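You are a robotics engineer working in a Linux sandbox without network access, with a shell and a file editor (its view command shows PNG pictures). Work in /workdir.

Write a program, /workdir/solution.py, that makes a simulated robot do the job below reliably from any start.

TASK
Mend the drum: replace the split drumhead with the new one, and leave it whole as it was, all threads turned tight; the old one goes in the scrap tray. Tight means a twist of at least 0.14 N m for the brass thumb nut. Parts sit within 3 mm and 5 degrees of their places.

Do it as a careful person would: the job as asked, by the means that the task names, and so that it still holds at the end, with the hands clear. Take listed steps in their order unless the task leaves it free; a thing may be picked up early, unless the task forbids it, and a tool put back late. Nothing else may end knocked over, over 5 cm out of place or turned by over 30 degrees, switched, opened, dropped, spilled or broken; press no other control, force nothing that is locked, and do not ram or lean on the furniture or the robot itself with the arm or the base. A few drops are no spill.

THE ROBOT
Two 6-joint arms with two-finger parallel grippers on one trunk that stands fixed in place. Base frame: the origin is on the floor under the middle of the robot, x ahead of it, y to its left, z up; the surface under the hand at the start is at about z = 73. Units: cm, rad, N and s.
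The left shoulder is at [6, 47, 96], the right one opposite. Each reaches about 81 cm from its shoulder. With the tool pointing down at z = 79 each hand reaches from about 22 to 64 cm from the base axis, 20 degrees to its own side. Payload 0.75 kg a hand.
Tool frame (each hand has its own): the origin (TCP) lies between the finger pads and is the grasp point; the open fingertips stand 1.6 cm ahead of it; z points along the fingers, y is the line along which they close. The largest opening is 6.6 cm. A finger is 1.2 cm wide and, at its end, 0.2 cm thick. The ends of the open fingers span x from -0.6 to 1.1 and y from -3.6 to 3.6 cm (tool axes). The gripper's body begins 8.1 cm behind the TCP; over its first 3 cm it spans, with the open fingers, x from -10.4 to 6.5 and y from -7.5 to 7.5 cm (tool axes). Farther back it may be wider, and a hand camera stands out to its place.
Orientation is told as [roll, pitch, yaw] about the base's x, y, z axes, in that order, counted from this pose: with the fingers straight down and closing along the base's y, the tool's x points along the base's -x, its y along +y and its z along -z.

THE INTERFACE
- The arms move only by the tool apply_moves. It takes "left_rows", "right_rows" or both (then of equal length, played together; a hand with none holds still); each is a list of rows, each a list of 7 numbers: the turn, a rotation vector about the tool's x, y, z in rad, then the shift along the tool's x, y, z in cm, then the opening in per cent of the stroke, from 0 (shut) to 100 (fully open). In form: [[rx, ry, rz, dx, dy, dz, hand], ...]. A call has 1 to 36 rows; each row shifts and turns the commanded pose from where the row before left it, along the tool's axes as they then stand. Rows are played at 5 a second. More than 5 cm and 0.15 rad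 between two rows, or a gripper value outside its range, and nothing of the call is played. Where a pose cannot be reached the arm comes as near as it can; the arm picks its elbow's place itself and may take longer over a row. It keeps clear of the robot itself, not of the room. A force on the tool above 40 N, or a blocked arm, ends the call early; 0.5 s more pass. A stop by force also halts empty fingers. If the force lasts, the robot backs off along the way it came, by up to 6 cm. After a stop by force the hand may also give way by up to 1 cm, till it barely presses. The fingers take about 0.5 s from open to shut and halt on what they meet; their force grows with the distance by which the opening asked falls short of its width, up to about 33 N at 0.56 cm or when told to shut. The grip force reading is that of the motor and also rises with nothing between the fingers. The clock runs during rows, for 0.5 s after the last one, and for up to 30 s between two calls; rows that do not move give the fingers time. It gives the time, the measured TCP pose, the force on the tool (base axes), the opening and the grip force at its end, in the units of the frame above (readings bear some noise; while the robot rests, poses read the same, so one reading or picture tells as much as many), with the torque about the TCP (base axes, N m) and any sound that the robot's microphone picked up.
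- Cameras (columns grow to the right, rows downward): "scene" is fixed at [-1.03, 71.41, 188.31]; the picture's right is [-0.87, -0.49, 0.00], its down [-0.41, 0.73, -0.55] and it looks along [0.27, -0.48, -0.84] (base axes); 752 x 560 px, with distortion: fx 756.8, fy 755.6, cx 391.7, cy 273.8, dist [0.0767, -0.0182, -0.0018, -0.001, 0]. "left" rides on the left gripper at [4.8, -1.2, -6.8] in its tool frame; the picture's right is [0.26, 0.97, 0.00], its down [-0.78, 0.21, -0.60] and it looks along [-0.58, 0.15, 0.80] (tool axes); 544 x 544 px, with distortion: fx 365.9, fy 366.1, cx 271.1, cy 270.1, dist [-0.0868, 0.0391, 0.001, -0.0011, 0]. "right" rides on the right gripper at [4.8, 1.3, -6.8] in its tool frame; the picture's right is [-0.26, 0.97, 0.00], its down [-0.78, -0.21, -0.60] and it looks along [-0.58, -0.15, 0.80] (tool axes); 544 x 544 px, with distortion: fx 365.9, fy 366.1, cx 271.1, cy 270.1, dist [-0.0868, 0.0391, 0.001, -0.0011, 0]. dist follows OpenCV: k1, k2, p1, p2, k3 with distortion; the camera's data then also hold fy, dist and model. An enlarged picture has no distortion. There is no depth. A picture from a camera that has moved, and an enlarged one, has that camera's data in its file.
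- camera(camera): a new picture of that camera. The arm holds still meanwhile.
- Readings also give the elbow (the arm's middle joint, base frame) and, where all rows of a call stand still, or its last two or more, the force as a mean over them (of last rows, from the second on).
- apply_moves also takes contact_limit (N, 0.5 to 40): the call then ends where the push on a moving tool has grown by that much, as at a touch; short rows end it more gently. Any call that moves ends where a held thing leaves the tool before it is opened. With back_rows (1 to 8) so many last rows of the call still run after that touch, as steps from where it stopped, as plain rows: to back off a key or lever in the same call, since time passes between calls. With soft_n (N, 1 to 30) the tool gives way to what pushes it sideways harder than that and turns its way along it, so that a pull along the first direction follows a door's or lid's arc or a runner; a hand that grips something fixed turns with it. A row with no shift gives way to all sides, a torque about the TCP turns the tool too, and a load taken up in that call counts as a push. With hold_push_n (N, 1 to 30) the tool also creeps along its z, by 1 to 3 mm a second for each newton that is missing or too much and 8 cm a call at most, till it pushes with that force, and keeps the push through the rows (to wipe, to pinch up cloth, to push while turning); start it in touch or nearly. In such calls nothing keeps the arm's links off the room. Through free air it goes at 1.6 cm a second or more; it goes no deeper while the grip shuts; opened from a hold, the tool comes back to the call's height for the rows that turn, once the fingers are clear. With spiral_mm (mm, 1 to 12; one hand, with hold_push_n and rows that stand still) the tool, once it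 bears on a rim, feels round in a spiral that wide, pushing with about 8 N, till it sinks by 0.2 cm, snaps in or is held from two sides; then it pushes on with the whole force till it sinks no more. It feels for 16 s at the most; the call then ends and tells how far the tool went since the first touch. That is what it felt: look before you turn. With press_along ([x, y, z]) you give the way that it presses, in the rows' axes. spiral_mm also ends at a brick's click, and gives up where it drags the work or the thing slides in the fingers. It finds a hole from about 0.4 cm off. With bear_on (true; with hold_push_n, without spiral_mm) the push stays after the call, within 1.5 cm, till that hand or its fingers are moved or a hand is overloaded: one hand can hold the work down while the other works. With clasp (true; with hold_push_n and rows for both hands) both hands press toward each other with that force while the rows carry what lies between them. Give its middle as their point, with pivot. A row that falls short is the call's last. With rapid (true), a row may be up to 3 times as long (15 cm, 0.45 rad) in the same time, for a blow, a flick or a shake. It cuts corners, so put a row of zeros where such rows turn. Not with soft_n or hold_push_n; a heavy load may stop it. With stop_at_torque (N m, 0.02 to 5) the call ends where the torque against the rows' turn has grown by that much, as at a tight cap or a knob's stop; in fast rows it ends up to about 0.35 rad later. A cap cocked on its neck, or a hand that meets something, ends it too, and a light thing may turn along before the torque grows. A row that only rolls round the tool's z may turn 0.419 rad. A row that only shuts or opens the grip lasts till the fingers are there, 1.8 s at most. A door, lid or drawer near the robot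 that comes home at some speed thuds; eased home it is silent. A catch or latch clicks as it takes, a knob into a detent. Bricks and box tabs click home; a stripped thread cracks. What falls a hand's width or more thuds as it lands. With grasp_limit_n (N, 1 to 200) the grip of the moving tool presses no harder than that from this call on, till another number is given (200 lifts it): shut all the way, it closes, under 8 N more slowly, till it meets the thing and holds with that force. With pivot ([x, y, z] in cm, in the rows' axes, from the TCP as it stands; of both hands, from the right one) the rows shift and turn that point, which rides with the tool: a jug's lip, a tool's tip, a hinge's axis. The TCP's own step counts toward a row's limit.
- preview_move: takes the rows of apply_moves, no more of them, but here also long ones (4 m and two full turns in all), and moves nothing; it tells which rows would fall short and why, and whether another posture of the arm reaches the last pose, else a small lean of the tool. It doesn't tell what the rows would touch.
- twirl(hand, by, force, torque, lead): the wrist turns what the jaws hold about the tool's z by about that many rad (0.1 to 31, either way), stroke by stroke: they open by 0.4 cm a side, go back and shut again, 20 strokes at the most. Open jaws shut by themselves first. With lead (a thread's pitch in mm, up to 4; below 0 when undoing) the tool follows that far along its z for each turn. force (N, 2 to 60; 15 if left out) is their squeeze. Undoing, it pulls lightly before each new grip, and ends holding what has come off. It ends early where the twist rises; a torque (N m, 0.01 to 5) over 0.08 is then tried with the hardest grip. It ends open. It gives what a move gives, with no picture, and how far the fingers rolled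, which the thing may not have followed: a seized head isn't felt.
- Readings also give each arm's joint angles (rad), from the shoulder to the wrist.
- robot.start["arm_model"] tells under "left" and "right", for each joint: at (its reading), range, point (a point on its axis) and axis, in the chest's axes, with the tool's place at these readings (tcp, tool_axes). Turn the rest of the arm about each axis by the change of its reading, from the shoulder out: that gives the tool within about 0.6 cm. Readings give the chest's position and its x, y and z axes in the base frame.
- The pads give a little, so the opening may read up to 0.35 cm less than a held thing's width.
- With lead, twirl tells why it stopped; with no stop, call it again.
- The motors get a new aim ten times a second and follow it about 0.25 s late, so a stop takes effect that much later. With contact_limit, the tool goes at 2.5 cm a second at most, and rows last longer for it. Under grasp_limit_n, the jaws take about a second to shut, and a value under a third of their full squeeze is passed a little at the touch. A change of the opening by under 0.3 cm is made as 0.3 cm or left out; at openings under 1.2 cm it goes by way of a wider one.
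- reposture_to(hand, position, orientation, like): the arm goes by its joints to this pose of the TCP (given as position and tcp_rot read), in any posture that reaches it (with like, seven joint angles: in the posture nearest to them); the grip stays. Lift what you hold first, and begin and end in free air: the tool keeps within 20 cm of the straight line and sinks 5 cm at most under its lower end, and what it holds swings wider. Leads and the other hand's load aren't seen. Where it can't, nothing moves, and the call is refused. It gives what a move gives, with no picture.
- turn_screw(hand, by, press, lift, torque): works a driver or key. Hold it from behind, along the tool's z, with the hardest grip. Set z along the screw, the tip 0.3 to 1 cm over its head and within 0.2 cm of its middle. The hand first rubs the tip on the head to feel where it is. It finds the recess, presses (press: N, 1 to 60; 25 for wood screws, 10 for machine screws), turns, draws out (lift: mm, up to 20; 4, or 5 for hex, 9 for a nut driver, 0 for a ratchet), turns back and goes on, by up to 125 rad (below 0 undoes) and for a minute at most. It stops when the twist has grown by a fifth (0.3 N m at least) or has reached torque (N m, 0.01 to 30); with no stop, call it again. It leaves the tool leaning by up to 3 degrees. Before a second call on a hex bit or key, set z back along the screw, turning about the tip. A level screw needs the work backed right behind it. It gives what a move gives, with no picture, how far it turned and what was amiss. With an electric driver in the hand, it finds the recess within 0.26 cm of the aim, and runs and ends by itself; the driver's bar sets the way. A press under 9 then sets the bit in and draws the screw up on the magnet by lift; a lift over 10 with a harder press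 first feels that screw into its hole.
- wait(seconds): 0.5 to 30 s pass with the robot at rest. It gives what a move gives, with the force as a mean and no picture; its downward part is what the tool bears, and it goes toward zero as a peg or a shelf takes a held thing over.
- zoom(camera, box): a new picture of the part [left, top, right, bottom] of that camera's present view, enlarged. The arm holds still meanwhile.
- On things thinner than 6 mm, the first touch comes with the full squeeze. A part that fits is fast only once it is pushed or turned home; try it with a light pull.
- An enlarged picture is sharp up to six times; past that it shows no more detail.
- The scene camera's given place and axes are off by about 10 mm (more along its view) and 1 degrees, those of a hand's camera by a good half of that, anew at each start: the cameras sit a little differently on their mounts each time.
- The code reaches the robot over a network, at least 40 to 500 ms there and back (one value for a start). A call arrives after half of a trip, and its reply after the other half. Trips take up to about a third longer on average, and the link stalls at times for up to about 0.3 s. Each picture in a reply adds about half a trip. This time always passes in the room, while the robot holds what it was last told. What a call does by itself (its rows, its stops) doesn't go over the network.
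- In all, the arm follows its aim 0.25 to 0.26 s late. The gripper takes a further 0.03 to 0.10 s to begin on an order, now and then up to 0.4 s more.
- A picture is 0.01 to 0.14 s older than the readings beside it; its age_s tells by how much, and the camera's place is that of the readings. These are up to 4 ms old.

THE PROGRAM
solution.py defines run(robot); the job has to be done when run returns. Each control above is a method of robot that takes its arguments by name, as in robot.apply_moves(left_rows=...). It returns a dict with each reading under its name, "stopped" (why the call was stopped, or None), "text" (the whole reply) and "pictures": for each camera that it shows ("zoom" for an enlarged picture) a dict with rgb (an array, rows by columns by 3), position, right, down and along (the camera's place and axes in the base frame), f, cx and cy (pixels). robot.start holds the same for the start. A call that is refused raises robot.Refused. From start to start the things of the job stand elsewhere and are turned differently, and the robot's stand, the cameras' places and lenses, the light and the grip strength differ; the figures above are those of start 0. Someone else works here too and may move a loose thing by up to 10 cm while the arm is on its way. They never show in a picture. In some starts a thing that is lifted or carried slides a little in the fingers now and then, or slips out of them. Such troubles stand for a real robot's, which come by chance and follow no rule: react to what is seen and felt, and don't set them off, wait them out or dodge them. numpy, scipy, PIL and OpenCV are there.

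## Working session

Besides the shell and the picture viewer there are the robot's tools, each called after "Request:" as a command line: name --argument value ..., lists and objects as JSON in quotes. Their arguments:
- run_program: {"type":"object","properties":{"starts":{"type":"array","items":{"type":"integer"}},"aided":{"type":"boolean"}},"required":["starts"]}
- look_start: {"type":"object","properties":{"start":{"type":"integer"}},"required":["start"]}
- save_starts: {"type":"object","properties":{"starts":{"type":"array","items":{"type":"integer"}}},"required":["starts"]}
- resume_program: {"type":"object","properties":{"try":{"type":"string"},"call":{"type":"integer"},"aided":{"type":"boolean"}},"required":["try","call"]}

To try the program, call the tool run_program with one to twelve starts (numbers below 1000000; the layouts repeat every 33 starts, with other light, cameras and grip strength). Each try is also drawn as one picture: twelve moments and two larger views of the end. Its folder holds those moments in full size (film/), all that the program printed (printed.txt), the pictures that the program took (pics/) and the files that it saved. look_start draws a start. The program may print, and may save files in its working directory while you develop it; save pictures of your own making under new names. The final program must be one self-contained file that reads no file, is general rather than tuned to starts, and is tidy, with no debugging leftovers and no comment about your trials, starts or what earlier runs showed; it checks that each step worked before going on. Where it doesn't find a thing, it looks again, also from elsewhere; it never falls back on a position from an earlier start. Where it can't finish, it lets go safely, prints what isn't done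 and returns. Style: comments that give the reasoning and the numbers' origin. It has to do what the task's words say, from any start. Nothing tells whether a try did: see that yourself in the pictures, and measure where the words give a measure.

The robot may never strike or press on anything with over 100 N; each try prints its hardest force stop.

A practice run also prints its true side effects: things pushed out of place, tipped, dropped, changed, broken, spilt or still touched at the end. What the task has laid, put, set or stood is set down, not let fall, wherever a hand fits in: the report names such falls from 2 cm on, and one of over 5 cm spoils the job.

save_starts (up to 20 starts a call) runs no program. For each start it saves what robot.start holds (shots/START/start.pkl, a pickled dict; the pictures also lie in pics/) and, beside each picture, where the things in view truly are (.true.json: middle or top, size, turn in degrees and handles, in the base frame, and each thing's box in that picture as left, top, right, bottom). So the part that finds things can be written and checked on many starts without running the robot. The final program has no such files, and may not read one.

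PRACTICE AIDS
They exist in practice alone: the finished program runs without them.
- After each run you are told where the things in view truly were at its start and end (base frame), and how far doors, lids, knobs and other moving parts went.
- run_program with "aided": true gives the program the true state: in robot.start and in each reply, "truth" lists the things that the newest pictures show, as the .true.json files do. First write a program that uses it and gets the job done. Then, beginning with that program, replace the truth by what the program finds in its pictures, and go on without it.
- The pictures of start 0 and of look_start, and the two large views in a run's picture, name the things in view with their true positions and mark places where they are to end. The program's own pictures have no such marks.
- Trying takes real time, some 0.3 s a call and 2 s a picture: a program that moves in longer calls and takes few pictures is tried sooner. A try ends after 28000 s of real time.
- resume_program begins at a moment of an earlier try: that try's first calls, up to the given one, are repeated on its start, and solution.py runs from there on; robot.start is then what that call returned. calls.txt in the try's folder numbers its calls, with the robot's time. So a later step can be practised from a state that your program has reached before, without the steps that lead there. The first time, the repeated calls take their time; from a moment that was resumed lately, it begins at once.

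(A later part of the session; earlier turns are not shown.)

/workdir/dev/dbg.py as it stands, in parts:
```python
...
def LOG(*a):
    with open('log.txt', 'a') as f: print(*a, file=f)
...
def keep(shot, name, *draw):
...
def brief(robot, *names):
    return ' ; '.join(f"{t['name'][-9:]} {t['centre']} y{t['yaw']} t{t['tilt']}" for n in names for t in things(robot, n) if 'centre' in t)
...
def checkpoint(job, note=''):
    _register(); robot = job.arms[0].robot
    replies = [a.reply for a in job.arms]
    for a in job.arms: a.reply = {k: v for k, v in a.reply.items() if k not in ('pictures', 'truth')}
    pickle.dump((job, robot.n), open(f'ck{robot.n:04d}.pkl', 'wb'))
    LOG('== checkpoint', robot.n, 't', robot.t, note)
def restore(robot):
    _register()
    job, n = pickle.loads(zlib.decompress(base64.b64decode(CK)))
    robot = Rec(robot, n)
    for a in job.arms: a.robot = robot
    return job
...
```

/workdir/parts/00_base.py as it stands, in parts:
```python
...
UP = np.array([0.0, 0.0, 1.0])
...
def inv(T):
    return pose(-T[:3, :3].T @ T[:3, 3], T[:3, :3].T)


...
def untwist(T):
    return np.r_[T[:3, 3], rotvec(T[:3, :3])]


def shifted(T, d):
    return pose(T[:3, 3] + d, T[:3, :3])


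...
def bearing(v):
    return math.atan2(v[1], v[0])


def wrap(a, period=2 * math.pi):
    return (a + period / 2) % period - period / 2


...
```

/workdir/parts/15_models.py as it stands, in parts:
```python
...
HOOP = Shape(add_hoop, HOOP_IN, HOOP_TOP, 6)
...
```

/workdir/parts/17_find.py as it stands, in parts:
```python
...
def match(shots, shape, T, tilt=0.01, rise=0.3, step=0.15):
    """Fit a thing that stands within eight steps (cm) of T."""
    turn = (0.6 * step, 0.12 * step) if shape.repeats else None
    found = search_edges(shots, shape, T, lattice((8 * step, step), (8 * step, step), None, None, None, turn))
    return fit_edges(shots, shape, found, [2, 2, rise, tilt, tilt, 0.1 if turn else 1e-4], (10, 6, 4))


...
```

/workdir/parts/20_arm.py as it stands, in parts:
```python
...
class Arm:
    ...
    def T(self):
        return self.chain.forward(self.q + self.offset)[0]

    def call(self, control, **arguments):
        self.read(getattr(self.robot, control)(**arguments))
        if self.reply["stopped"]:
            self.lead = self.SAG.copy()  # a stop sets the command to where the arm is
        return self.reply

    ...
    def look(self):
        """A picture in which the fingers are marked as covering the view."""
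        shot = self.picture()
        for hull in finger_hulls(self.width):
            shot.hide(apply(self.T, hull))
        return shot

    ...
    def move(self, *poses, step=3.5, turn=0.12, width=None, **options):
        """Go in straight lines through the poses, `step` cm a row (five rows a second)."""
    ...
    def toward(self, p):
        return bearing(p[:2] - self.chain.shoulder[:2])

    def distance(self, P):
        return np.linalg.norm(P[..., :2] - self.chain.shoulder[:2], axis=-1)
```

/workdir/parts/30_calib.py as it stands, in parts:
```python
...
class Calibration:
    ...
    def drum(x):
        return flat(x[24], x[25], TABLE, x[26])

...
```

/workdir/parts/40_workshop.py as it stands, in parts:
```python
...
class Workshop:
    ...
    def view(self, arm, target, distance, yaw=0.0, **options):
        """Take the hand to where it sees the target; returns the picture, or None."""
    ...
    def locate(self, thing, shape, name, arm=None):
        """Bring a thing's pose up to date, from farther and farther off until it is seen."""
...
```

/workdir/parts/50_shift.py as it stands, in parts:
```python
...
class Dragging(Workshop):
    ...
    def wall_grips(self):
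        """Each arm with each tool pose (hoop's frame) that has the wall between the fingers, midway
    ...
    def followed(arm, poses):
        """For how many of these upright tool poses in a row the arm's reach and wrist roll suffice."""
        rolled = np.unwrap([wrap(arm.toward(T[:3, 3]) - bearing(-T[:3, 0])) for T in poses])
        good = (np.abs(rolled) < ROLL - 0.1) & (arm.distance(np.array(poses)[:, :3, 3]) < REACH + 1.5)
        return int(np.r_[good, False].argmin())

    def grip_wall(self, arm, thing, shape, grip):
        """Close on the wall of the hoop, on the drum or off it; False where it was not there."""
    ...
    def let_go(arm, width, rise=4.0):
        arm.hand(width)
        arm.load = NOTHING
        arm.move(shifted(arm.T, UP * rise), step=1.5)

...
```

```bash
cd /workdir && cat parts/60_nuts.py dev/dbg.py dev/e10.py dev/build.py dev/lib.py dev/mont.py
```

```text
# ---------------------------------------------------------------- the thumb nuts

PITCH = 0.1      # cm a turn, measured
THREAD = 0.6     # a nut is free once it has risen this far
OVER_EAR = 1.45  # fingertips over the ear while they turn a nut: about level with the hoop's rim
NUT_OPEN = 3.1   # clears the nut's head by half a centimetre
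NUT_GRIP = pose([0, 0, TIP + OVER_EAR - THREAD], TOOL_DOWN)  # a loose nut's foot in the tool's frame
NUT_CORNERS = np.array([heading(a) * 1.15 + UP * z for a in np.arange(8) * math.pi / 4 for z in (0, NUT_H)])


def holds_nut(arm):
    return 1.85 < arm.width < 2.3


class Nuts(Dragging):

    def __init__(self, robot):
        super().__init__(robot)
        self.parked = {}  # stud: the arm that took its nut off, and the nut on the table

    def see_ear(self, arm, k, shot, step=0.1):
        """The pose of the ear's top at stud k as this hand's camera tells it, or None."""
        shot.hide(apply(arm.T, arm.load))
        T = self.close_look(shot, self.drum, self.drum_shape, step)
        return None if T is None else T @ pose(stud(k) + UP * EAR_TOP)

    def over_stud(self, arm, k, rolled):
        """Take the hand over stud k, check the drum with the camera facing it, and roll the wrist.
        Returns the ear's pose, or None where the stud is out of reach."""
        for _ in range(3):
            p = apply(self.drum.T, stud(k) + UP * (EAR_TOP + 5 + TIP))
            if arm.distance(p) > REACH + 1:
                return None
            facing = np.clip(wrap(arm.toward(p) - bearing(self.drum.at - p)), -ROLL, ROLL)
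            self.go(arm, arm.posture(arm.upright(p, facing)), None if len(arm.load) else NUT_OPEN)
            ear = self.see_ear(arm, k, arm.look())
            if ear is not None:
                arm.roll(rolled - arm.rolled)
                return ear
            self.locate(self.drum, self.drum_shape, "drum", self.other(arm) if len(arm.load) else arm)
        raise Trouble("a stud is not to be seen from close by")

    def turning_pose(self, arm, k, ear):
        """The pads taper, and at their tips they reach only 1 mm to the far side of the roll axis.
        So the lower the nut, the more it is taken toward the pads' middle; the drum then just
        rides along in a small circle."""
        aside = max(0.0, 0.22 - 0.36 * self.nuts[k])
        return arm.plumb(ear[:3, 3] + UP * (OVER_EAR + TIP)) @ pose([-aside, 0, 0])

    def straddle(self, arm, k, rolled):
        """Bring the open fingers down about the nut on stud k; False where it is out of reach."""
        ear = self.over_stud(arm, k, rolled)
        if ear is None:
            return False
        G = self.turning_pose(arm, k, ear)
        arm.move(shifted(G, UP * 1.8), step=1.5)
        arm.settle(shifted(G, UP * 1.8), (0.25, 0.25, 0.5), tries=3)
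        arm.move(G, step=0.6)
        return True

    def gauge_nut(self, arm, k):
        """From beside the nut, measure how high it stands on its stud. Returns the ear's pose, or
        None where the drum or the nut is not as expected."""
        shot = arm.look()
        ear = self.see_ear(arm, k, shot, 0.06)
        if ear is None:
            return None
        nut = search_edges([shot], NUT, ear @ pose(UP * self.nuts[k]), lattice(None, None, (0.5, 0.02)))
        fit = fit_edges([shot], NUT, nut, [0.01, 0.01, 0.3, 0.002, 0.002, 1e-4], (6, 4))
        LOG('   nut', k, round(fit.share, 2), fit.count, 'lift', round((inv(ear) @ fit.T)[2, 3], 3), 'in tool', (inv(arm.T) @ fit.T)[:3, 3], near_truth(arm.robot, 'nut', fit.T), brief(arm.robot, 'shell')[9:])  #dbg
        if fit.share < 0.55:
            return None
        self.nuts[k] = (inv(ear) @ fit.T)[2, 3]
        return ear

    def pinch_nut(self, arm, k, force):
        """With the open fingers about the nut: centre them on it and shut them."""
        ear = self.gauge_nut(arm, k)
        if ear is None:
            return False
        arm.settle(self.turning_pose(arm, k, ear), (0.12, 0.25, 0.17))
        arm.hand(0, force)
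        return holds_nut(arm)

    @staticmethod
    def wind_back(arm, rolled):
        arm.hand(NUT_OPEN)
        arm.roll(rolled - arm.rolled)

    def held_nut(self, arm, shot):
        """The pose of the nut's foot in the tool's frame, or None where the hand is empty."""
        if not holds_nut(arm):
            return None
        nut = arm.T @ NUT_GRIP
        found = search_edges([shot], NUT, nut, lattice((0.6, 0.04), (0.08, 0.04), (0.6, 0.04)))
        fit = fit_edges([shot], NUT, found, [0.5, 0.1, 0.5, 0.01, 0.1, 1e-4], (10, 6, 4))
        keep(shot, 'held', (NUT, fit.T)); LOG('held', round(fit.share, 2), fit.count, untwist(inv(nut) @ fit.T))  #dbg
        grip = inv(arm.T) @ (fit.T if fit.share > 0.6 else nut)
        arm.load = apply(grip, NUT_CORNERS)
        return grip

    def unscrew(self, arm, k):
        """Turn the nut off its stud and lift it."""
        for stroke in range(12):
            if not self.pinch_nut(arm, k, HARD if stroke == 0 else 15):
                return False
            if stroke == 0:
                before = self.drum.T
                arm.roll(-0.4, pace=0.08)
                LOG('   break', arm.reply[arm.side + '_moment'])  #dbg
                self.locate_spin(arm, k, before)
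            arm.roll(-ROLL - arm.rolled)
            LOG('stroke', stroke, arm.width, arm.reply['time_s'])  #dbg
            if not holds_nut(arm):
                return False
            self.nuts[k] += PITCH * ROLL / math.pi
            if self.nuts[k] > THREAD + 0.02:
                low = arm.T
                arm.move(shifted(low, UP * 2.5), step=0.5)
                del self.nuts[k]
                shot = arm.look()
                self.held_nut(arm, shot)
                if self.see_ear(arm, k, shot) is not None:  # the drum has stayed on the table
                    return True
                self.nuts[k], arm.load = THREAD, NOTHING
                arm.move(low, step=0.5)
            self.wind_back(arm, ROLL)
        return False

    def locate_spin(self, arm, k, before):
        ear = self.see_ear(arm, k, arm.look())
        LOG('   spin', ear is not None, untwist(inv(before) @ self.drum.T), brief(arm.robot, 'shell'))  #dbg
        if ear is None:
            raise Trouble("spun")

    def stand_nut(self, arm, near):
        """Stand the held nut on a free spot of the table."""
        for spot in self.free_spots(arm, near, 4.2, 4.5):
            for rolled in sorted(np.linspace(-2.4, 2.4, 7), key=lambda r: abs(r - arm.rolled)):
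                G = arm.upright(spot + UP * NUT_GRIP[2, 3], rolled)
                if self.bench.clearance(apply(G, GRIPPER)) > 1.5:
                    self.go(arm, arm.posture(shifted(G, UP * 3)))
                    grip = self.held_nut(arm, arm.look())
                    if grip is None:
                        return None
                    G = flat(*spot, bearing((arm.T @ grip)[:3, 0])) @ inv(grip)
                    arm.move(shifted(G, UP * 0.6), step=1.0)
                    arm.move(shifted(G, -UP * 0.15), step=0.25)
                    arm.settle(shifted(G, -UP * 0.1), (0.6, 0.6, 0.15), 0.05, tries=2)
                    nut = Thing(levelled(arm.T @ grip, TABLE), NUT_R, NUT_H)
                    LOG('stand', spot, (arm.T @ grip)[:3, 3])  #dbg
                    self.let_go(arm, NUT_OPEN)
                    self.close_look(arm.look(), nut, NUT)
                    LOG('stood', nut.at, near_truth(arm.robot, 'nut', nut.T))  #dbg
                    self.bench.things.append(nut)
                    return nut
        raise Trouble("there is no room on the table for a nut")

    def take_nuts_off(self):
        while self.nuts:
            hands = {k: self.arms for k in self.nuts}
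            if not self.in_reach(hands):
                self.bring_in_reach(hands)
                checkpoint(self, 'shifted')  #dbg
            k, arm = self.in_reach(hands)[0]
            LOG('#### nut', k, arm.side)  #dbg
            if self.straddle(arm, k, ROLL):
                if not self.unscrew(arm, k):
                    raise Trouble("unscrew")
                self.parked[k] = arm, self.stand_nut(arm, arm.T[:3, 3])
                checkpoint(self, f'nut {k} off')  #dbg


import pickle, sys, time, os
np.set_printoptions(precision=3, suppress=True, linewidth=190)
class Rec:
    """Development wrapper: counts calls, keeps a log."""
    def __init__(s, robot, n=0):
        s._r, s.n, s.start, s.Refused = robot, n, robot.start, robot.Refused
        s.t = 0; s.truth = robot.start.get('truth')
    def __getattr__(s, name):
        f = getattr(s._r, name)
        def g(**k):
            r = f(**k); s.n += 1; s.t = r.get('time_s', s.t); s.truth = r.get('truth', s.truth)
            extra = [l for l in r['text'].split('\n') if not l.startswith(('time_s', 'left_', 'right_', 'chest', 'taken')) and 'joints allow' not in l and 'times; it' not in l]
            if r['stopped'] or extra: LOG('   call', s.n, name, '|', r['stopped'], '|', ' / '.join(extra))
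            return r
        return g
    def __getstate__(s): return {}
    def __setstate__(s, d): pass
def LOG(*a):
    with open('log.txt', 'a') as f: print(*a, file=f)
NP = [0]
def keep(shot, name, *draw):
    NP[0] += 1
    k = 1
    im = shot.rgb[:, :, ::-1].copy()
    for outline, T in draw:
        for u in edge_samples(shot, outline, T)[0]:
            im[int(round(u[1])), int(round(u[0]))] = (0, 255, 0)
    name = name.replace(' ', '')
    cv2.imwrite(f'k{NP[0]:03d}_{name}.jpg', im, [cv2.IMWRITE_JPEG_QUALITY, 93])
    d = {a: b for a, b in shot.__dict__.items() if a not in ('light', 'warmth', 'planes')}
    pickle.dump((d, [T for _, T in draw]), open(f'k{NP[0]:03d}_{name}.pkl', 'wb'))
    with open('log.txt', 'a') as f: f.write(f'[{NP[0]}] ')
def things(robot, name):
    return [t for t in (robot.truth or []) if name in t['name']]
def brief(robot, *names):
    return ' ; '.join(f"{t['name'][-9:]} {t['centre']} y{t['yaw']} t{t['tilt']}" for n in names for t in things(robot, n) if 'centre' in t)
import types, base64, zlib
def _register():
    m = types.ModuleType(__name__); m.__dict__.update(globals()); sys.modules[__name__] = m
def near_truth(robot, name, T):
    t = [t for t in things(robot, name) if 'centre' in t]
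    t = min(t, key=lambda t: norm(np.array(t['centre'][:2]) - T[:2, 3])) if t else None
    return t and f"{t['centre']} y{t['yaw']} t{t['tilt']}"
def checkpoint(job, note=''):
    _register(); robot = job.arms[0].robot
    replies = [a.reply for a in job.arms]
    for a in job.arms: a.reply = {k: v for k, v in a.reply.items() if k not in ('pictures', 'truth')}
    pickle.dump((job, robot.n), open(f'ck{robot.n:04d}.pkl', 'wb'))
    LOG('== checkpoint', robot.n, 't', robot.t, note)
def restore(robot):
    _register()
    job, n = pickle.loads(zlib.decompress(base64.b64decode(CK)))
    robot = Rec(robot, n)
    for a in job.arms: a.robot = robot
    return job
def TRIM(side, *a):
    with open('trim.txt', 'a') as f: print(side, *np.round(np.concatenate(a) * 1000, 2), file=f)
class Job(Nuts): pass
def run(robot):
    job = Job(Rec(robot))
    job.survey(); checkpoint(job, 'survey')
    job.take_nuts_off()
import sys,glob,base64,zlib,re
# usage: build.py [dev files...] [checkpoint.pkl]
src=''.join(open(f).read() for f in sorted(glob.glob('/workdir/parts/*.py')))
args=sys.argv[1:]
if args:
    ck=[a for a in args if a.endswith('.pkl')]
    src+=open('/workdir/dev/dbg.py').read()
    src+='\nCK = %r\n'%(base64.b64encode(zlib.compress(open(ck[0],'rb').read())) if ck else None)
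    src+=''.join(open(a).read() for a in args if a.endswith('.py'))
else:
    src=''.join(l for l in src.splitlines(True) if not l.rstrip().endswith('#dbg'))
compile(src,'solution.py','exec')
open('/workdir/solution.py','w').write(src)
import glob,sys,pickle,json
exec(''.join(open(f).read() for f in sorted(glob.glob('/workdir/parts/*.py'))))
np.set_printoptions(precision=3, suppress=True, linewidth=190)
def start(s): return pickle.load(open(f'/workdir/shots/{s}/start.pkl','rb'))
def truth(s):
    out={}
    for f in glob.glob(f'/workdir/shots/{s}/pics/*.true.json'):
        t=json.load(open(f)); t=t['things'] if isinstance(t,dict) else t
        for o in t:
            if 'centre' in o and 'nut' not in o['name']: out[o['name']]=o
    return out
def load(f):
    d,Ts=pickle.load(open(f,'rb'))
    s=Shot(dict(rgb=d['rgb'],f=1,cx=0,cy=0,right=[1,0,0],down=[0,1,0],along=[0,0,1],position=[0,0,0])); s.__dict__.update(d)
    return s,Ts
import sys
from PIL import Image, ImageDraw
# usage: mont.py out cols size files...
out,cols,size=sys.argv[1],int(sys.argv[2]),int(sys.argv[3]); fs=sys.argv[4:]
rows=(len(fs)+cols-1)//cols
W=Image.new('RGB',(cols*size,rows*size))
for i,f in enumerate(fs):
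    im=Image.open(f).convert('RGB'); k=size/max(im.size); im=im.resize((int(im.size[0]*k),int(im.size[1]*k)),Image.LANCZOS)
    ImageDraw.Draw(im).text((3,3),f.split('/')[-1],fill=(255,0,0))
    W.paste(im,((i%cols)*size,(i//cols)*size))
W.save(out)
```

```bash
cd /workdir && cat dev/expu.py dev/exp8.py; tail -12 runs/020_start11/log.txt | cut -c1-260; ls runs/020_start11 | head -30
```

```text
def spin(a, angle, per=0.41, dz=0.0, **opt):
    n = int(abs(angle) / per - 1e-9) + 1
    return a.call('apply_moves', **{a.side + '_rows': [[0, 0, angle / n, 0, 0, dz / n, a.opening]] * n}, **opt)
def st(a, G):
    r = a.reply; s = a.side + '_'
    return f"t{r['time_s']} q6 {a.q[5]:.3f} w{a.width} gf{r[s+'gripper_force']} F{r[s+'force']} M{r[s+'moment']} e{(a.T[:3,3]-G[:3,3])} tilt{np.cross(G[:3,2],a.T[:3,2])[:2]}"
def sideways(p, yaw, dip, roll):
    z = heading(yaw) * math.cos(dip) - UP * math.sin(dip); x = roll * heading(yaw + np.pi / 2)
    return pose(p, np.c_[x, np.cross(z, x), z])
def anypost(a, T):
    toward = bearing(T[:3, 3] - 20 * T[:3, 2] - a.chain.shoulder) * a.chain.axes[0, 2]; out = []
    for q3 in (0, 1.5, -1.5):
        for q5 in (0, 2, -2):
            q = a.solve(T, np.array([toward, .4, 1.5, q3, 1.2, q5]))
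            if q is not None: out.append(q)
    return min(out, key=lambda q: abs(q[3]) + .3 * abs(q[5])) if out else None
def aim(a, eye, target, roll=0):
    z = unit(np.array(target, float) - eye); x = unit(np.cross(-UP, z)); C = pose(eye, np.c_[x, np.cross(z, x), z] @ rot([0, 0, roll]))
    return C @ inv(a.mount)
def run(robot):
    robot, (L, R, drum) = restore(robot); L.robot = R.robot = robot
    def tr():
        keep(L.look([150, 110, 400, 360]), 'l'); return brief(robot, 'new')
    tr()
    for dip, d, F in ((.42, .6, 12), (.42, .6, 200), (.6, .7, 12), (.6, .7, 200), (.78, .8, 20)):
        t = things(robot, 'new')[0]
        if t['tilt'] > 2 or t['centre'][2] < 77: break
        H = np.array([t['centre'][0] + .08, t['centre'][1] - .3, TABLE + 3.8]); yaw = np.pi / 2
        K = H - heading(yaw) * 8.37; a = heading(yaw) * math.cos(dip) - UP * math.sin(dip); u = heading(yaw) * math.sin(dip) + UP * math.cos(dip)
        w = (1.4 + d * math.sin(dip)) / math.cos(dip)
        G = sideways(K + (d - TIP) * a + w / 2 * u, yaw, dip, -1)
        R.move(shifted(G, -heading(yaw) * 3), width=w + 1.6); R.move(G, step=.6); ok = R.settle(G, .08, .1)
        LOG('---', dip, d, F, ok, untwist(inv(G) @ R.T), 'w expected', round(w, 2), tr())
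        R.hand(0, F); LOG('grip', R.width, R.reply['right_gripper_force'], untwist(inv(G) @ R.T), tr())
        s = R.move(shifted(G, UP * 5), step=.6); LOG('lift', s, R.width, tr())
        R.call('wait', seconds=6); LOG('wait', R.width, tr())
        if R.width < .2: break
        s = R.move(G, step=.6); R.settle(G, .1, .1); LOG('down', s, R.width, tr())
        R.hand(w + 1.6); R.move(shifted(G, -heading(yaw) * 3), step=1); LOG('off', tr())
   nut 5 0.78 83 lift 0.6 in tool [ 0.124 -0.007  2.399] [42.5, 9.5, 80.0] y-162.0 t0  [44.9, -0.6, 76.2] y13.0 t0
   settled 0 [ 0.938 -0.039 -0.296 -0.067  0.117 -0.   ]
stroke 6 2.07 814.1
[83] held 0.67 46 [-0.177 -0.051  0.05  -0.002  0.032  0.   ]
[84] close 0.91 74 [ 0.044 -0.019 -0.05   0.001  0.     0.012]
go left [43.   15.   78.45] rise 3 3 -1.1
[85] held 0.68 47 [-0.245 -0.064  0.053  0.     0.081  0.   ]
   settled 0 [ 0.293  0.118  0.809 -0.029  0.206  0.008]
stand [43. 15. 73.] [43.1   14.822 73.035]
[86] close 0.83 88 [ 0.153  0.085  0.084 -0.     0.001 -0.   ]
stood [43.273 14.792 73.   ] [43.1, 14.6, 74.2] y7.0 t0
== checkpoint 408 t 829.9 nut 5 off
calls.txt
ck0044.pkl
ck0096.pkl
ck0156.pkl
ck0217.pkl
ck0242.pkl
ck0301.pkl
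ck0358.pkl
ck0408.pkl
film
film.png
k001_close.jpg
k001_close.pkl
k002_close.jpg
k002_close.pkl
k003_close.jpg
k003_close.pkl
k004_close.jpg
k004_close.pkl
k005_close.jpg
k005_close.pkl
k006_close.jpg
k006_close.pkl
k007_close.jpg
k007_close.pkl
k008_close.jpg
k008_close.pkl
k009_close.jpg
k009_close.pkl
k010_held.jpg
```

```bash
cd /workdir && cat > dev/e11.py <<'EOF'
class Job(Nuts): pass
def run(robot):
    job = restore(robot); robot = job.arms[0].robot
    job.locate(job.drum, job.drum_shape, 'drum')
    LOG([ (a.side, n.at) for a, n in job.parked.values()], job.tray.at, job.new_head.at)
    opts = [(a, g) for a, g in job.wall_grips() if job.followed(a, [job.drum.T @ g])]
    arm, grip = min(opts, key=lambda o: o[0].distance((job.drum.T @ o[1])[:3, 3]) + abs(wrap(o[0].toward(job.drum.at) - bearing(-(job.drum.T @ o[1])[:3, 0]))))
    ok = job.grip_wall(arm, job.drum, job.drum_shape, grip)
    G = arm.T; D = job.drum.T
    LOG('grip', ok, arm.side, G[:3, 3], arm.rolled, brief(robot, 'hoop', 'shell', 'split'))
    other = job.other(arm)
    shot = job.view(other, job.drum.at + UP * 6, 27, company=True)
    keep(shot, 'o', (job.drum_shape, match([shot], job.drum_shape, D).T))
    for z in (0.5, 1.0, 1.6, 2.5, 4.0):
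        s = arm.move(shifted(G, UP * z), step=0.3)
        shot = arm.look(); keep(shot, 'own', (HOOP, arm.T @ inv(G) @ D))
        LOG('lift', z, s, untwist(inv(G) @ arm.T), arm.width, arm.force, arm.reply[arm.side + '_moment'], brief(robot, 'hoop', 'shell', 'split'))
    shot = other.look(); fit = match([shot], HOOP, arm.T @ inv(G) @ D, tilt=0.1, rise=1); keep(shot, 'o', (HOOP, fit.T))
    LOG('other', fit.share, untwist(inv(D) @ fit.T), brief(robot, 'hoop', 'shell', 'split'))
    arm.call('wait', seconds=15); arm.look()
    LOG('wait', arm.width, brief(robot, 'hoop', 'shell', 'split'))
    checkpoint(job, 'hoop lifted')
    for z in (2.5, 1.6, 1.0, 0.5, 0):
        s = arm.move(shifted(G, UP * z), step=0.3)
        shot = arm.look(); keep(shot, 'own', (HOOP, arm.T @ inv(G) @ D))
        LOG('down', z, s, untwist(inv(G) @ arm.T), arm.width, arm.force, arm.reply[arm.side + '_moment'], brief(robot, 'hoop', 'shell', 'split'))
    job.let_go(arm, 3.0); arm.look()
    LOG('end', brief(robot, 'hoop', 'shell', 'split'))
EOF
python3 dev/build.py dev/e11.py runs/020_start11/ck0408.pkl
```

```text
(no output)
```

Request:
resume_program --try "020_start11" --call 408 --aided true

```text
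start 11: the program ran to its end; ended at 890 s after 35 calls; force stops 0; side effects: none; picture: runs/021_start11/film.png
truly, at the start (base frame, cm): blue drum shell middle [47.5, -3.8, 76.2], turned -132.0 degrees; drum hoop middle [47.5, -3.8, 79.0], turned -132.0 degrees; new drumhead middle [47.0, -32.1, 77.5], turned -92.0 degrees; brass thumb nut middle [45.4, -14.0, 79.5], turned -132.0 degrees; brass thumb nut middle [55.3, -10.8, 79.5], turned -132.0 degrees; brass thumb nut middle [57.4, -0.6, 79.5], turned -132.0 degrees; brass thumb nut middle [49.6, 6.3, 79.5], turned -132.0 degrees; brass thumb nut middle [39.8, 3.1, 79.5], turned -132.0 degrees; brass thumb nut middle [37.6, -7.1, 79.5], turned -132.0 degrees; split drumhead middle [47.5, -3.8, 78.0], turned -132.0 degrees; drum scrap top [55.7, 29.8, 73.4], turned -92.0 degrees
truly, at the end (base frame, cm): blue drum shell middle [44.3, -0.7, 76.2], turned 18.0 degrees; drum hoop middle [44.6, -0.3, 80.3], turned 19.0 degrees; new drumhead middle [47.0, -32.1, 77.5], turned -92.0 degrees; brass thumb nut middle [43.1, 14.6, 74.2], turned 7.0 degrees; brass thumb nut middle [32.9, 10.2, 74.2], turned 85.0 degrees; brass thumb nut middle [35.6, -14.7, 74.2], turned 74.0 degrees; brass thumb nut middle [33.0, 4.1, 74.2], turned -41.0 degrees; brass thumb nut middle [32.6, -10.0, 74.2], turned -96.0 degrees; split drumhead middle [44.2, -0.8, 78.0], turned 18.0 degrees; drum scrap top [55.7, 29.8, 73.4], turned -92.0 degrees; round wooden rest middle [47.0, -32.1, 75.5], turned -92.0 degrees; drum leaflet middle [79.4, -10.2, 86.3], turned -100.0 degrees; scrap tray middle [55.7, 29.8, 74.4], turned -92.0 degrees
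```

```bash
cd /workdir && cut -c1-330 runs/021_start11/log.txt; cd runs/021_start11; python3 ../../dev/mont.py ../../dev/m0.png 3 544 k003_o.jpg k004_own.jpg k006_own.jpg k008_own.jpg k009_o.jpg k014_own.jpg
```

```text
go left [ 24.  42. 108.] rise 0 1 1.9
go right [39.037 -4.047 98.932] rise 0 1 2.0
[1] locate drum 0.94 274 [-0.202 -0.052 -0.09  -0.002  0.001  0.003]
[('right', array([ 32.99 , -10.096,  73.   ])), ('right', array([ 44.162, -18.9  ,  73.   ])), ('left', array([33.081,  4.057, 73.   ])), ('right', array([ 36.125, -14.773,  73.   ])), ('left', array([33.024, 10.12 , 73.   ])), ('left', array([43.273, 14.792, 73.   ]))] [56.586 31.072 73.   ] [ 47.468 -32.288  72.5  ]
go right [42.952 -8.348 84.55 ] rise 0 1 1.3
[2] close 0.95 111 [ 0.099 -0.026 -0.021  0.001  0.001  0.001]
   settled 0 [0.029 0.554 0.951 0.139 0.043 0.027]
wall right 0.27 [-0.081 -0.143 -0.063 -0.003  0.001  0.019]
grip True right [42.908 -8.445 80.603] 1.076392450398548 drum hoop [44.5, -0.6, 79.0] y16.0 t0 ; rum shell [44.6, -0.6, 76.2] y16.0 t0 ;  drumhead [44.6, -0.6, 78.0] y16.0 t0
go left [38.916  2.096 97.859] rise 0 1 2.0
[3] [4] lift 0.5 None [ 0.005 -0.073 -0.248  0.007  0.004  0.002] 0.27 [-1.9 -1.8 -5.5] [0.1, -0.15, -0.14] drum hoop [44.4, -0.7, 79.1] y17.0 t1 ; rum shell [44.5, -0.6, 76.2] y17.0 t0 ;  drumhead [44.5, -0.6, 78.0] y17.0 t0
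[5] lift 1.0 None [ 0.094 -0.189 -0.454  0.01   0.004  0.001] 0.27 [ 8.5  9.4 -7.1] [0.17, -0.19, -0.15] drum hoop [44.2, -0.8, 79.2] y17.0 t1 ; rum shell [44.3, -0.7, 76.2] y17.0 t0 ;  drumhead [44.3, -0.8, 78.0] y17.0 t0
[6] lift 1.6 None [ 0.021 -0.057 -1.436  0.004 -0.002 -0.007] 0.27 [ 0.5  0.8 -8.1] [0.09, -0.06, -0.07] drum hoop [44.3, -0.7, 80.2] y18.0 t1 ; rum shell [44.3, -0.7, 76.2] y18.0 t0 ;  drumhead [44.3, -0.8, 78.0] y18.0 t0
[7] lift 2.5 None [ 0.237  0.105 -2.475 -0.002  0.006 -0.01 ] 0.27 [ 0.7  0.2 -9. ] [-0.02, -0.23, 0.0] drum hoop [44.0, -0.4, 81.3] y18.0 t1 ; rum shell [44.3, -0.7, 76.2] y18.0 t0 ;  drumhead [44.3, -0.8, 78.0] y18.0 t0
[8] lift 4.0 None [ 0.174  0.188 -2.966 -0.004  0.005 -0.009] 0.27 [ 1.3  1.  -8.8] [0.04, -0.23, -0.01] drum hoop [44.1, -0.4, 81.8] y19.0 t1 ; rum shell [44.3, -0.7, 76.2] y18.0 t0 ;  drumhead [44.3, -0.8, 78.0] y18.0 t0
[9] other 0.8347826086956521 [ 0.808  0.04   2.851  0.016 -0.005  0.089] drum hoop [44.1, -0.4, 81.8] y19.0 t1 ; rum shell [44.3, -0.7, 76.2] y18.0 t0 ;  drumhead [44.3, -0.8, 78.0] y18.0 t0
wait 0.27 drum hoop [44.3, -0.2, 82.6] y19.0 t0 ; rum shell [44.3, -0.7, 76.2] y18.0 t0 ;  drumhead [44.3, -0.8, 78.0] y18.0 t0
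== checkpoint 430 t 875.7 hoop lifted
[10] down 2.5 None [ 0.119 -0.082 -2.281  0.001 -0.001  0.002] 0.27 [-3.1 -3.   0.4] [-0.01, -0.12, 0.06] drum hoop [44.2, -0.7, 81.1] y18.0 t1 ; rum shell [44.3, -0.7, 76.2] y18.0 t0 ;  drumhead [44.3, -0.8, 78.0] y18.0 t0
[11] down 1.6 None [ 0.003  0.101 -1.731  0.    -0.001 -0.007] 0.27 [-10.9  -9.7   1. ] [-0.33, 0.23, 0.0] drum hoop [44.3, -0.5, 80.5] y19.0 t1 ; rum shell [44.3, -0.7, 76.2] y18.0 t0 ;  drumhead [44.3, -0.8, 78.0] y18.0 t0
[12] down 1.0 None [-0.147  0.091 -1.334 -0.006 -0.001  0.001] 0.23 [2.4 2.1 7.9] [-0.31, 0.29, 0.07] drum hoop [44.4, -0.5, 80.3] y18.0 t0 ; rum shell [44.3, -0.7, 76.2] y18.0 t0 ;  drumhead [44.3, -0.8, 78.0] y18.0 t0
[13] down 0.5 None [-0.187  0.171 -1.344 -0.013 -0.004  0.003] 0.27 [ 3.   1.2 16. ] [-0.27, 0.36, 0.06] drum hoop [44.5, -0.5, 80.3] y18.0 t0 ; rum shell [44.3, -0.7, 76.2] y18.0 t0 ;  drumhead [44.3, -0.8, 78.0] y18.0 t0
[14] down 0 None [-0.216  0.366 -1.207 -0.025 -0.013  0.003] 0.27 [ -9.2 -10.   22.7] [0.01, -0.11, 0.0] drum hoop [44.6, -0.3, 80.3] y19.0 t0 ; rum shell [44.3, -0.7, 76.2] y18.0 t0 ;  drumhead [44.3, -0.8, 78.0] y18.0 t0
end drum hoop [44.6, -0.3, 80.3] y19.0 t0 ; rum shell [44.3, -0.7, 76.2] y18.0 t0 ;  drumhead [44.2, -0.8, 78.0] y18.0 t0
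```

View /workdir/dev/m0.png

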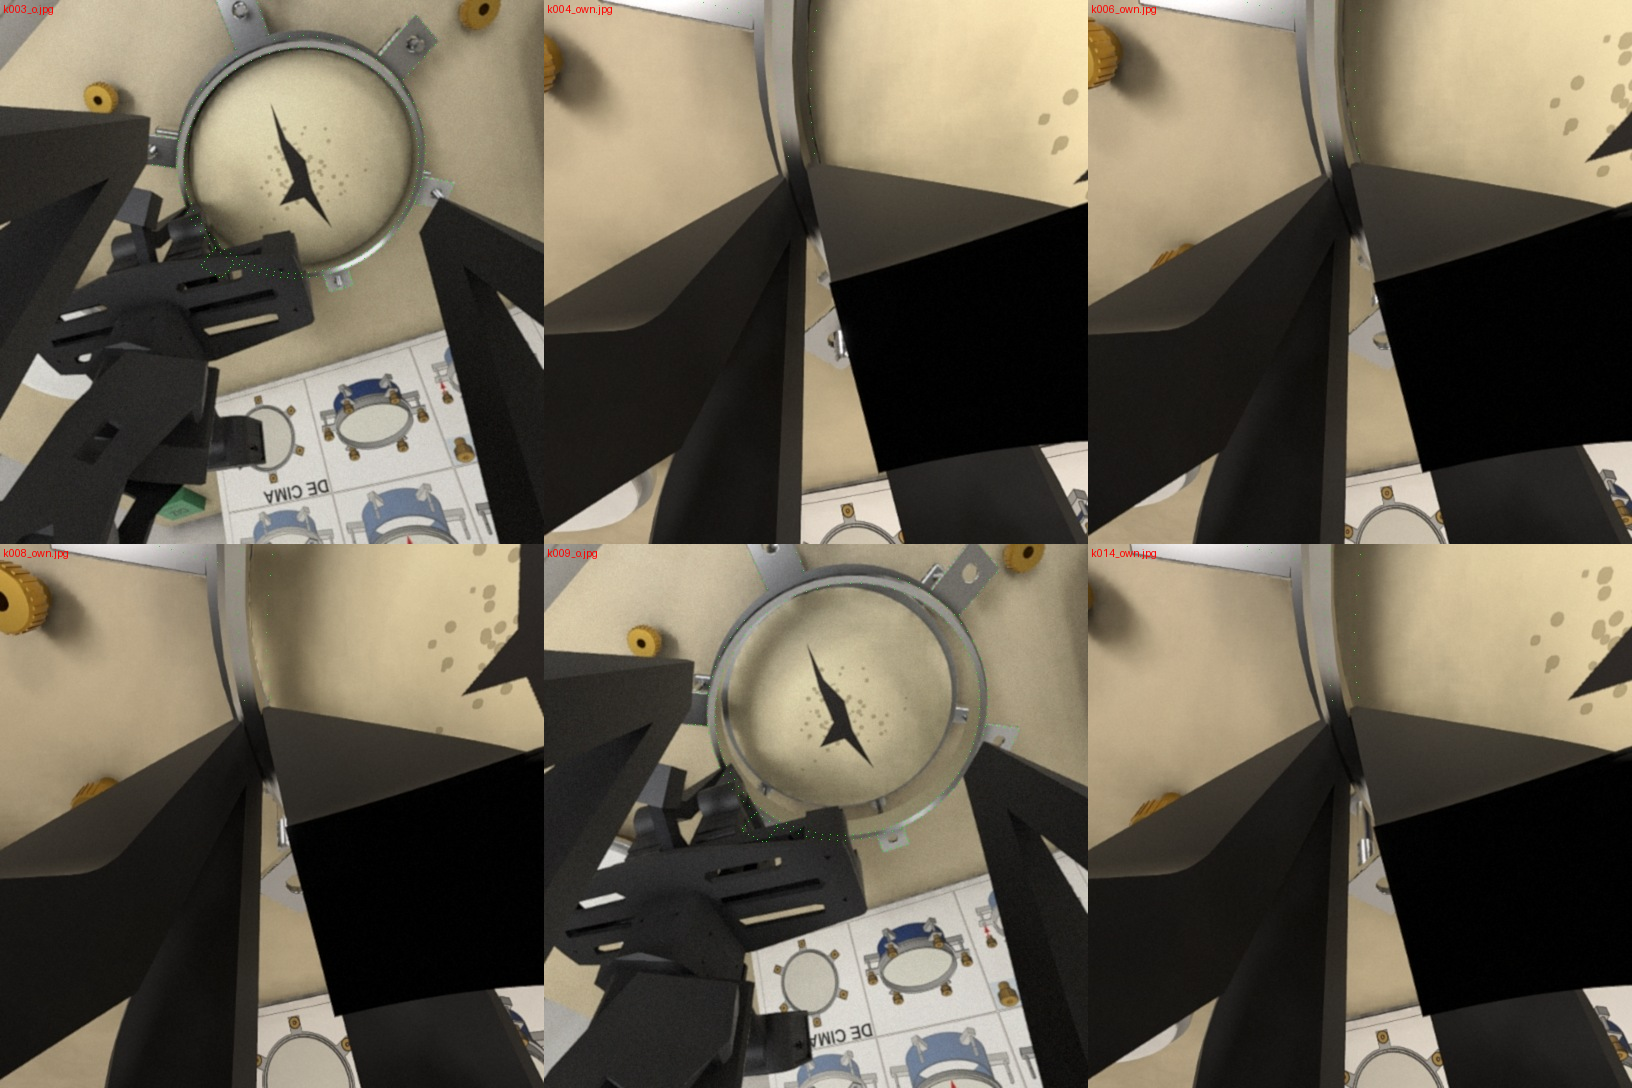

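```bash
cd /workdir && tail -25 runs/021_start11/calls.txt | cut -c1-220; cat > dev/e12.py <<'EOF'
class Job(Nuts): pass
def run(robot):
    job = restore(robot); robot = job.arms[0].robot
    arm = job.arms[1]; G = arm.T; q0 = arm.q
    def st(n): LOG(n, arm.reply['time_s'], 'd', (arm.T[:3, 3] - G[:3, 3]), 'dq', 1000 * (arm.q - q0), 'F', arm.force, 'lead', 1000 * arm.lead)
    st('start')
    for d in ([0, 0, 1.5], [0, 0, 1.5], [0, 0, -.5], [0, 0, -.5], [0, 0, -.5], [.3, 0, 0], [0, .3, 0], [0, -.3, 0], [0, 0, 1], [0, 0, -1]):
        arm.move(shifted(arm.T, np.array(d)), step=0.3); st(d)
        for w in (.5, 1, 4):
            arm.call('wait', seconds=w); st('   wait')
EOF
python3 dev/build.py dev/e12.py runs/021_start11/ck0430.pkl
```

```text
419 850.1 s camera
420 851.8 s apply_moves
421 852.2 s camera
422 854.0 s apply_moves
423 854.4 s camera
424 856.2 s apply_moves
425 856.6 s camera
426 858.8 s apply_moves
427 859.1 s camera
428 859.6 s camera
429 875.7 s wait
430 876.0 s camera
431 878.0 s apply_moves
432 878.3 s camera
433 880.0 s apply_moves
434 880.3 s camera
435 882.1 s apply_moves
436 882.4 s camera
437 884.1 s apply_moves
438 884.4 s camera
439 886.5 s apply_moves
440 886.9 s camera
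441 888.3 s apply_moves
442 889.8 s apply_moves
443 890.2 s camera
```

Request:
resume_program --try "021_start11" --call 430 --aided true

```text
start 11: the program ran to its end; ended at 971 s after 40 calls; force stops 0; side effects: drum hoop is still touched; picture: runs/022_start11/film.png
truly, at the start (base frame, cm): blue drum shell middle [47.5, -3.8, 76.2], turned -132.0 degrees; drum hoop middle [47.5, -3.8, 79.0], turned -132.0 degrees; new drumhead middle [47.0, -32.1, 77.5], turned -92.0 degrees; brass thumb nut middle [45.4, -14.0, 79.5], turned -132.0 degrees; brass thumb nut middle [55.3, -10.8, 79.5], turned -132.0 degrees; brass thumb nut middle [57.4, -0.6, 79.5], turned -132.0 degrees; brass thumb nut middle [49.6, 6.3, 79.5], turned -132.0 degrees; brass thumb nut middle [39.8, 3.1, 79.5], turned -132.0 degrees; brass thumb nut middle [37.6, -7.1, 79.5], turned -132.0 degrees; split drumhead middle [47.5, -3.8, 78.0], turned -132.0 degrees; drum scrap top [55.7, 29.8, 73.4], turned -92.0 degrees
truly, at the end (base frame, cm): blue drum shell middle [44.3, -0.7, 76.2], turned 18.0 degrees; drum hoop middle [44.4, -0.3, 80.5], turned 19.0 degrees; new drumhead middle [47.0, -32.1, 77.5], turned -92.0 degrees; brass thumb nut middle [43.6, -18.9, 74.2], turned -42.0 degrees; brass thumb nut middle [43.1, 14.6, 74.2], turned 7.0 degrees; brass thumb nut middle [32.9, 10.2, 74.2], turned 85.0 degrees; brass thumb nut middle [35.6, -14.7, 74.2], turned 74.0 degrees; brass thumb nut middle [33.0, 4.1, 74.2], turned -41.0 degrees; brass thumb nut middle [32.6, -10.0, 74.2], turned -96.0 degrees; split drumhead middle [44.3, -0.8, 78.0], turned 18.0 degrees; drum scrap top [55.7, 29.8, 73.4], turned -92.0 degrees; drum leaflet middle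 [79.4, -10.2, 86.3], turned -100.0 degrees; scrap tray middle [55.7, 29.8, 74.4], turned -92.0 degrees
```

```bash
cd /workdir && cut -c1-200 runs/022_start11/log.txt
```

```text
start 875.7 d [0. 0. 0.] dq [0. 0. 0. 0. 0. 0.] F [ 4.1  3.2 -5.8] lead [ -1.5 -12.   -7.   -3.    3.5   2.5]
   call 431 apply_moves | None | right hand out of reach, approached as far as the arm can: row 3 (row 3: the arm would meet the other arm; short by 0.3 cm and 0.0 rad)
[0, 0, 1.5] 877.7 d [ 0.009 -0.024  0.046] dq [-0.111 -2.455  3.001 -0.902 -2.431 -0.294] F [ 2.7  3.9 -4.3] lead [ -1.5 -12.   -7.   -3.    3.5   2.5]
   wait 879.0 d [ 0.039 -0.024  0.076] dq [-0.515 -2.045  1.178 -0.915 -1.008 -0.657] F [ 3.3  3.9 -4.7] lead [ -1.5 -12.   -7.   -3.    3.5   2.5]
   wait 880.8 d [ 0.049 -0.014  0.116] dq [-0.518 -2.019 -0.279 -0.927  0.421 -0.62 ] F [ 2.6  3.9 -4.1] lead [ -1.5 -12.   -7.   -3.    3.5   2.5]
   wait 885.7 d [0.059 0.006 0.208] dq [-0.089 -4.385  0.978 -1.762 -1.147 -1.925] F [ 2.5  2.5 -5.4] lead [ -1.5 -12.   -7.   -3.    3.5   2.5]
   call 435 apply_moves | None | right hand out of reach, approached as far as the arm can: row 1 (row 1: the arm would meet the other arm; short by 0.3 cm and 0.0 rad)
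[0, 0, 1.5] 886.8 d [0.059 0.006 0.228] dq [-0.089 -4.641  0.752 -1.767 -0.666 -1.911] F [ 2.4  3.2 -3.6] lead [ -1.5 -12.   -7.   -3.    3.5   2.5]
   wait 888.1 d [0.069 0.016 0.248] dq [-0.45  -5.687  2.028 -0.743 -2.637 -2.608] F [ 3.3  2.2 -3.2] lead [ -1.5 -12.   -7.   -3.    3.5   2.5]
   wait 890.1 d [0.079 0.016 0.278] dq [-0.585 -5.803  1.193 -0.749 -1.683 -2.716] F [ 2.9  3.  -3.8] lead [ -1.5 -12.   -7.   -3.    3.5   2.5]
   wait 894.9 d [0.079 0.027 0.369] dq [-0.301 -7.704  1.581 -1.177 -1.537 -2.275] F [ 2.7  2.1 -3.3] lead [ -1.5 -12.   -7.   -3.    3.5   2.5]
[0, 0, -0.5] 896.1 d [-0.021 -0.103 -0.525] dq [ -0.403   3.399  12.111  -1.785 -15.631  -0.673] F [1.  0.7 1.4] lead [-1.5 12.   7.  -3.  -3.5  2.5]
   wait 897.5 d [-0.041 -0.112 -0.565] dq [ -0.086   3.798  12.768  -2.287 -15.818  -0.213] F [0.1 0.6 1.6] lead [-1.5 12.   7.  -3.  -3.5  2.5]
   wait 899.3 d [-0.051 -0.123 -0.656] dq [ -0.746   5.182  13.38   -0.408 -16.858  -0.532] F [1.2 0.8 2. ] lead [-1.5 12.   7.  -3.  -3.5  2.5]
   wait 904.3 d [-0.09  -0.183 -0.787] dq [ -0.64    5.598  17.19   -1.391 -19.332  -0.201] F [ 0.5 -0.2  1.2] lead [-1.5 12.   7.  -3.  -3.5  2.5]
[0, 0, -0.5] 905.5 d [ 0.018 -0.102 -1.016] dq [ -0.941  11.088  14.986  -1.684 -26.178  -1.509] F [1.2 1.1 1.9] lead [-1.5 12.   7.  -3.  -3.5  2.5]
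   wait 906.9 d [-0.012 -0.101 -1.127] dq [ -0.538  11.824  17.506  -1.653 -29.441  -1.197] F [0.3 0.  1.8] lead [-1.5 12.   7.  -3.  -3.5  2.5]
   wait 908.8 d [-0.032 -0.102 -1.198] dq [ -0.572  14.292  15.342  -0.812 -27.028  -1.51 ] F [0.  1.2 0.2] lead [-1.5 12.   7.  -3.  -3.5  2.5]
   wait 913.6 d [-0.071 -0.162 -1.318] dq [ -0.645  13.983  20.19   -1.282 -30.689  -1.532] F [-0.6 -0.5  0.4] lead [-1.5 12.   7.  -3.  -3.5  2.5]
[0, 0, -0.5] 914.8 d [ 0.017 -0.08  -1.548] dq [ -0.678  19.01   18.85   -1.568 -37.966  -1.578] F [0.8 1.4 3. ] lead [-1.5 12.   7.  -3.  -3.5  2.5]
   wait 916.2 d [-0.003 -0.1   -1.598] dq [ -0.673  18.671  21.278  -1.546 -40.054  -1.635] F [0.9 0.1 3.5] lead [-1.5 12.   7.  -3.  -3.5  2.5]
   wait 918.0 d [-0.033 -0.111 -1.639] dq [ -0.705  20.188  19.842  -0.704 -37.443  -0.945] F [0.2 1.  1.4] lead [-1.5 12.   7.  -3.  -3.5  2.5]
   wait 922.9 d [-0.072 -0.16  -1.769] dq [ -0.647  20.321  24.228  -1.168 -41.112   0.162] F [-0.2 -0.4  0.5] lead [-1.5 12.   7.  -3.  -3.5  2.5]
[0.3, 0, 0] 924.0 d [ 0.116 -0.02  -1.668] dq [ -1.232  24.904  11.933  -1.577 -36.929  -2.106] F [-11.  -11.3  -0.6] lead [-1.5 12.  -7.  -3.   3.5 -2.5]
   wait 925.3 d [ 0.136 -0.01  -1.658] dq [ -1.369  25.55   10.349  -1.587 -35.989  -2.216] F [-10.9 -10.   -1.1] lead [-1.5 12.  -7.  -3.   3.5 -2.5]
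   wait 927.2 d [ 0.165  0.01  -1.648] dq [ -1.509  26.726   7.756  -1.6   -34.569  -2.316] F [-8.7 -9.  -0.5] lead [-1.5 12.  -7.  -3.   3.5 -2.5]
   wait 932.1 d [ 0.195  0.029 -1.668] dq [ -1.647  28.292   5.491  -1.609 -33.916  -0.433] F [-7.6 -6.3 -0.6] lead [-1.5 12.  -7.  -3.   3.5 -2.5]
[0, 0.3, 0] 933.4 d [ 0.203  0.139 -1.71 ] dq [ -0.823  33.46   -2.901  -0.283 -28.876   0.032] F [-11.2 -11.1  -1.2] lead [ 1.5 12.  -7.  -3.   3.5  2.5]
   wait 934.8 d [ 0.183  0.159 -1.68 ] dq [ -0.295  33.049  -3.186  -0.288 -28.195   0.582] F [ -9.7 -10.5  -1. ] lead [ 1.5 12.  -7.  -3.   3.5  2.5]
   wait 936.8 d [ 0.203  0.189 -1.67 ] dq [ -0.171  34.249  -5.825  -0.304 -26.759   0.749] F [-9.6 -9.8 -0.9] lead [ 1.5 12.  -7.  -3.   3.5  2.5]
   wait 941.7 d [ 0.222  0.219 -1.679] dq [  0.787  35.672  -8.217  -2.694 -25.895   2.535] F [-6.7 -7.2 -1. ] lead [ 1.5 12.  -7.  -3.   3.5  2.5]
[0, -0.3, 0] 942.9 d [ 0.115 -0.051 -2.122] dq [ -2.052  35.249   8.32   -0.356 -37.329  -3.489] F [13.  14.2 -5.1] lead [ -1.5 -12.    7.   -3.   -3.5  -2.5]
   wait 944.3 d [ 0.106 -0.061 -2.092] dq [ -2.053  34.25    9.155  -0.345 -37.214  -1.49 ] F [11.9 13.6 -5.7] lead [ -1.5 -12.    7.   -3.   -3.5  -2.5]
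   wait 946.2 d [ 0.125 -0.052 -2.062] dq [ -2.19   34.605   7.405  -0.361 -35.817  -1.584] F [11.6 11.3 -4.9] lead [ -1.5 -12.    7.   -3.   -3.5  -2.5]
   wait 951.1 d [ 0.116 -0.082 -1.991] dq [ -2.805  31.232  11.351   0.677 -38.124  -2.585] F [ 8.4  8.6 -4.6] lead [ -1.5 -12.    7.   -3.   -3.5  -2.5]
[0, 0, 1] 952.8 d [ 0.03  -0.204 -1.271] dq [ -1.897  21.817   3.596  -3.21  -12.571  -1.89 ] F [ 0.8  0.3 -9. ] lead [ -1.5 -12.   -7.   -3.    3.5  -2.5]
   wait 954.1 d [ 0.049 -0.184 -1.201] dq [ -2.258  20.588   3.438  -2.199 -12.927  -2.556] F [ 1.1  1.1 -8.5] lead [ -1.5 -12.   -7.   -3.    3.5  -2.5]
   wait 956.0 d [ 0.079 -0.144 -1.099] dq [ -1.833  19.035   2.802  -3.046 -13.466  -1.805] F [ 2.4  2.6 -7.9] lead [ -1.5 -12.   -7.   -3.    3.5  -2.5]
   wait 960.8 d [ 0.158 -0.094 -0.888] dq [ -2.453  17.29   -1.344  -2.49  -10.673  -2.476] F [ 2.9  2.7 -6.6] lead [ -1.5 -12.   -7.   -3.    3.5  -2.5]
[0, 0, -1] 962.4 d [ 0.068 -0.172 -1.78 ] dq [ -2.45   26.165  13.471  -1.855 -32.996  -3.262] F [-4.2 -5.2  2.3] lead [-1.5 12.   7.  -3.  -3.5 -2.5]
   wait 963.8 d [ 0.077 -0.162 -1.851] dq [ -2.453  27.69   13.066  -1.842 -34.116  -3.297] F [-4.3 -3.6  1. ] lead [-1.5 12.   7.  -3.  -3.5 -2.5]
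   wait 965.7 d [ 0.077 -0.161 -1.881] dq [ -2.453  28.12   13.318  -1.834 -34.798  -3.317] F [-4.  -3.3  0.9] lead [-1.5 12.   7.  -3.  -3.5 -2.5]
   wait 970.6 d [ 0.088 -0.182 -1.952] dq [ -3.329  30.229  11.834  -0.487 -33.553  -4.672] F [-3.1 -2.8  1.6] lead [-1.5 12.   7.  -3.  -3.5 -2.5]
```

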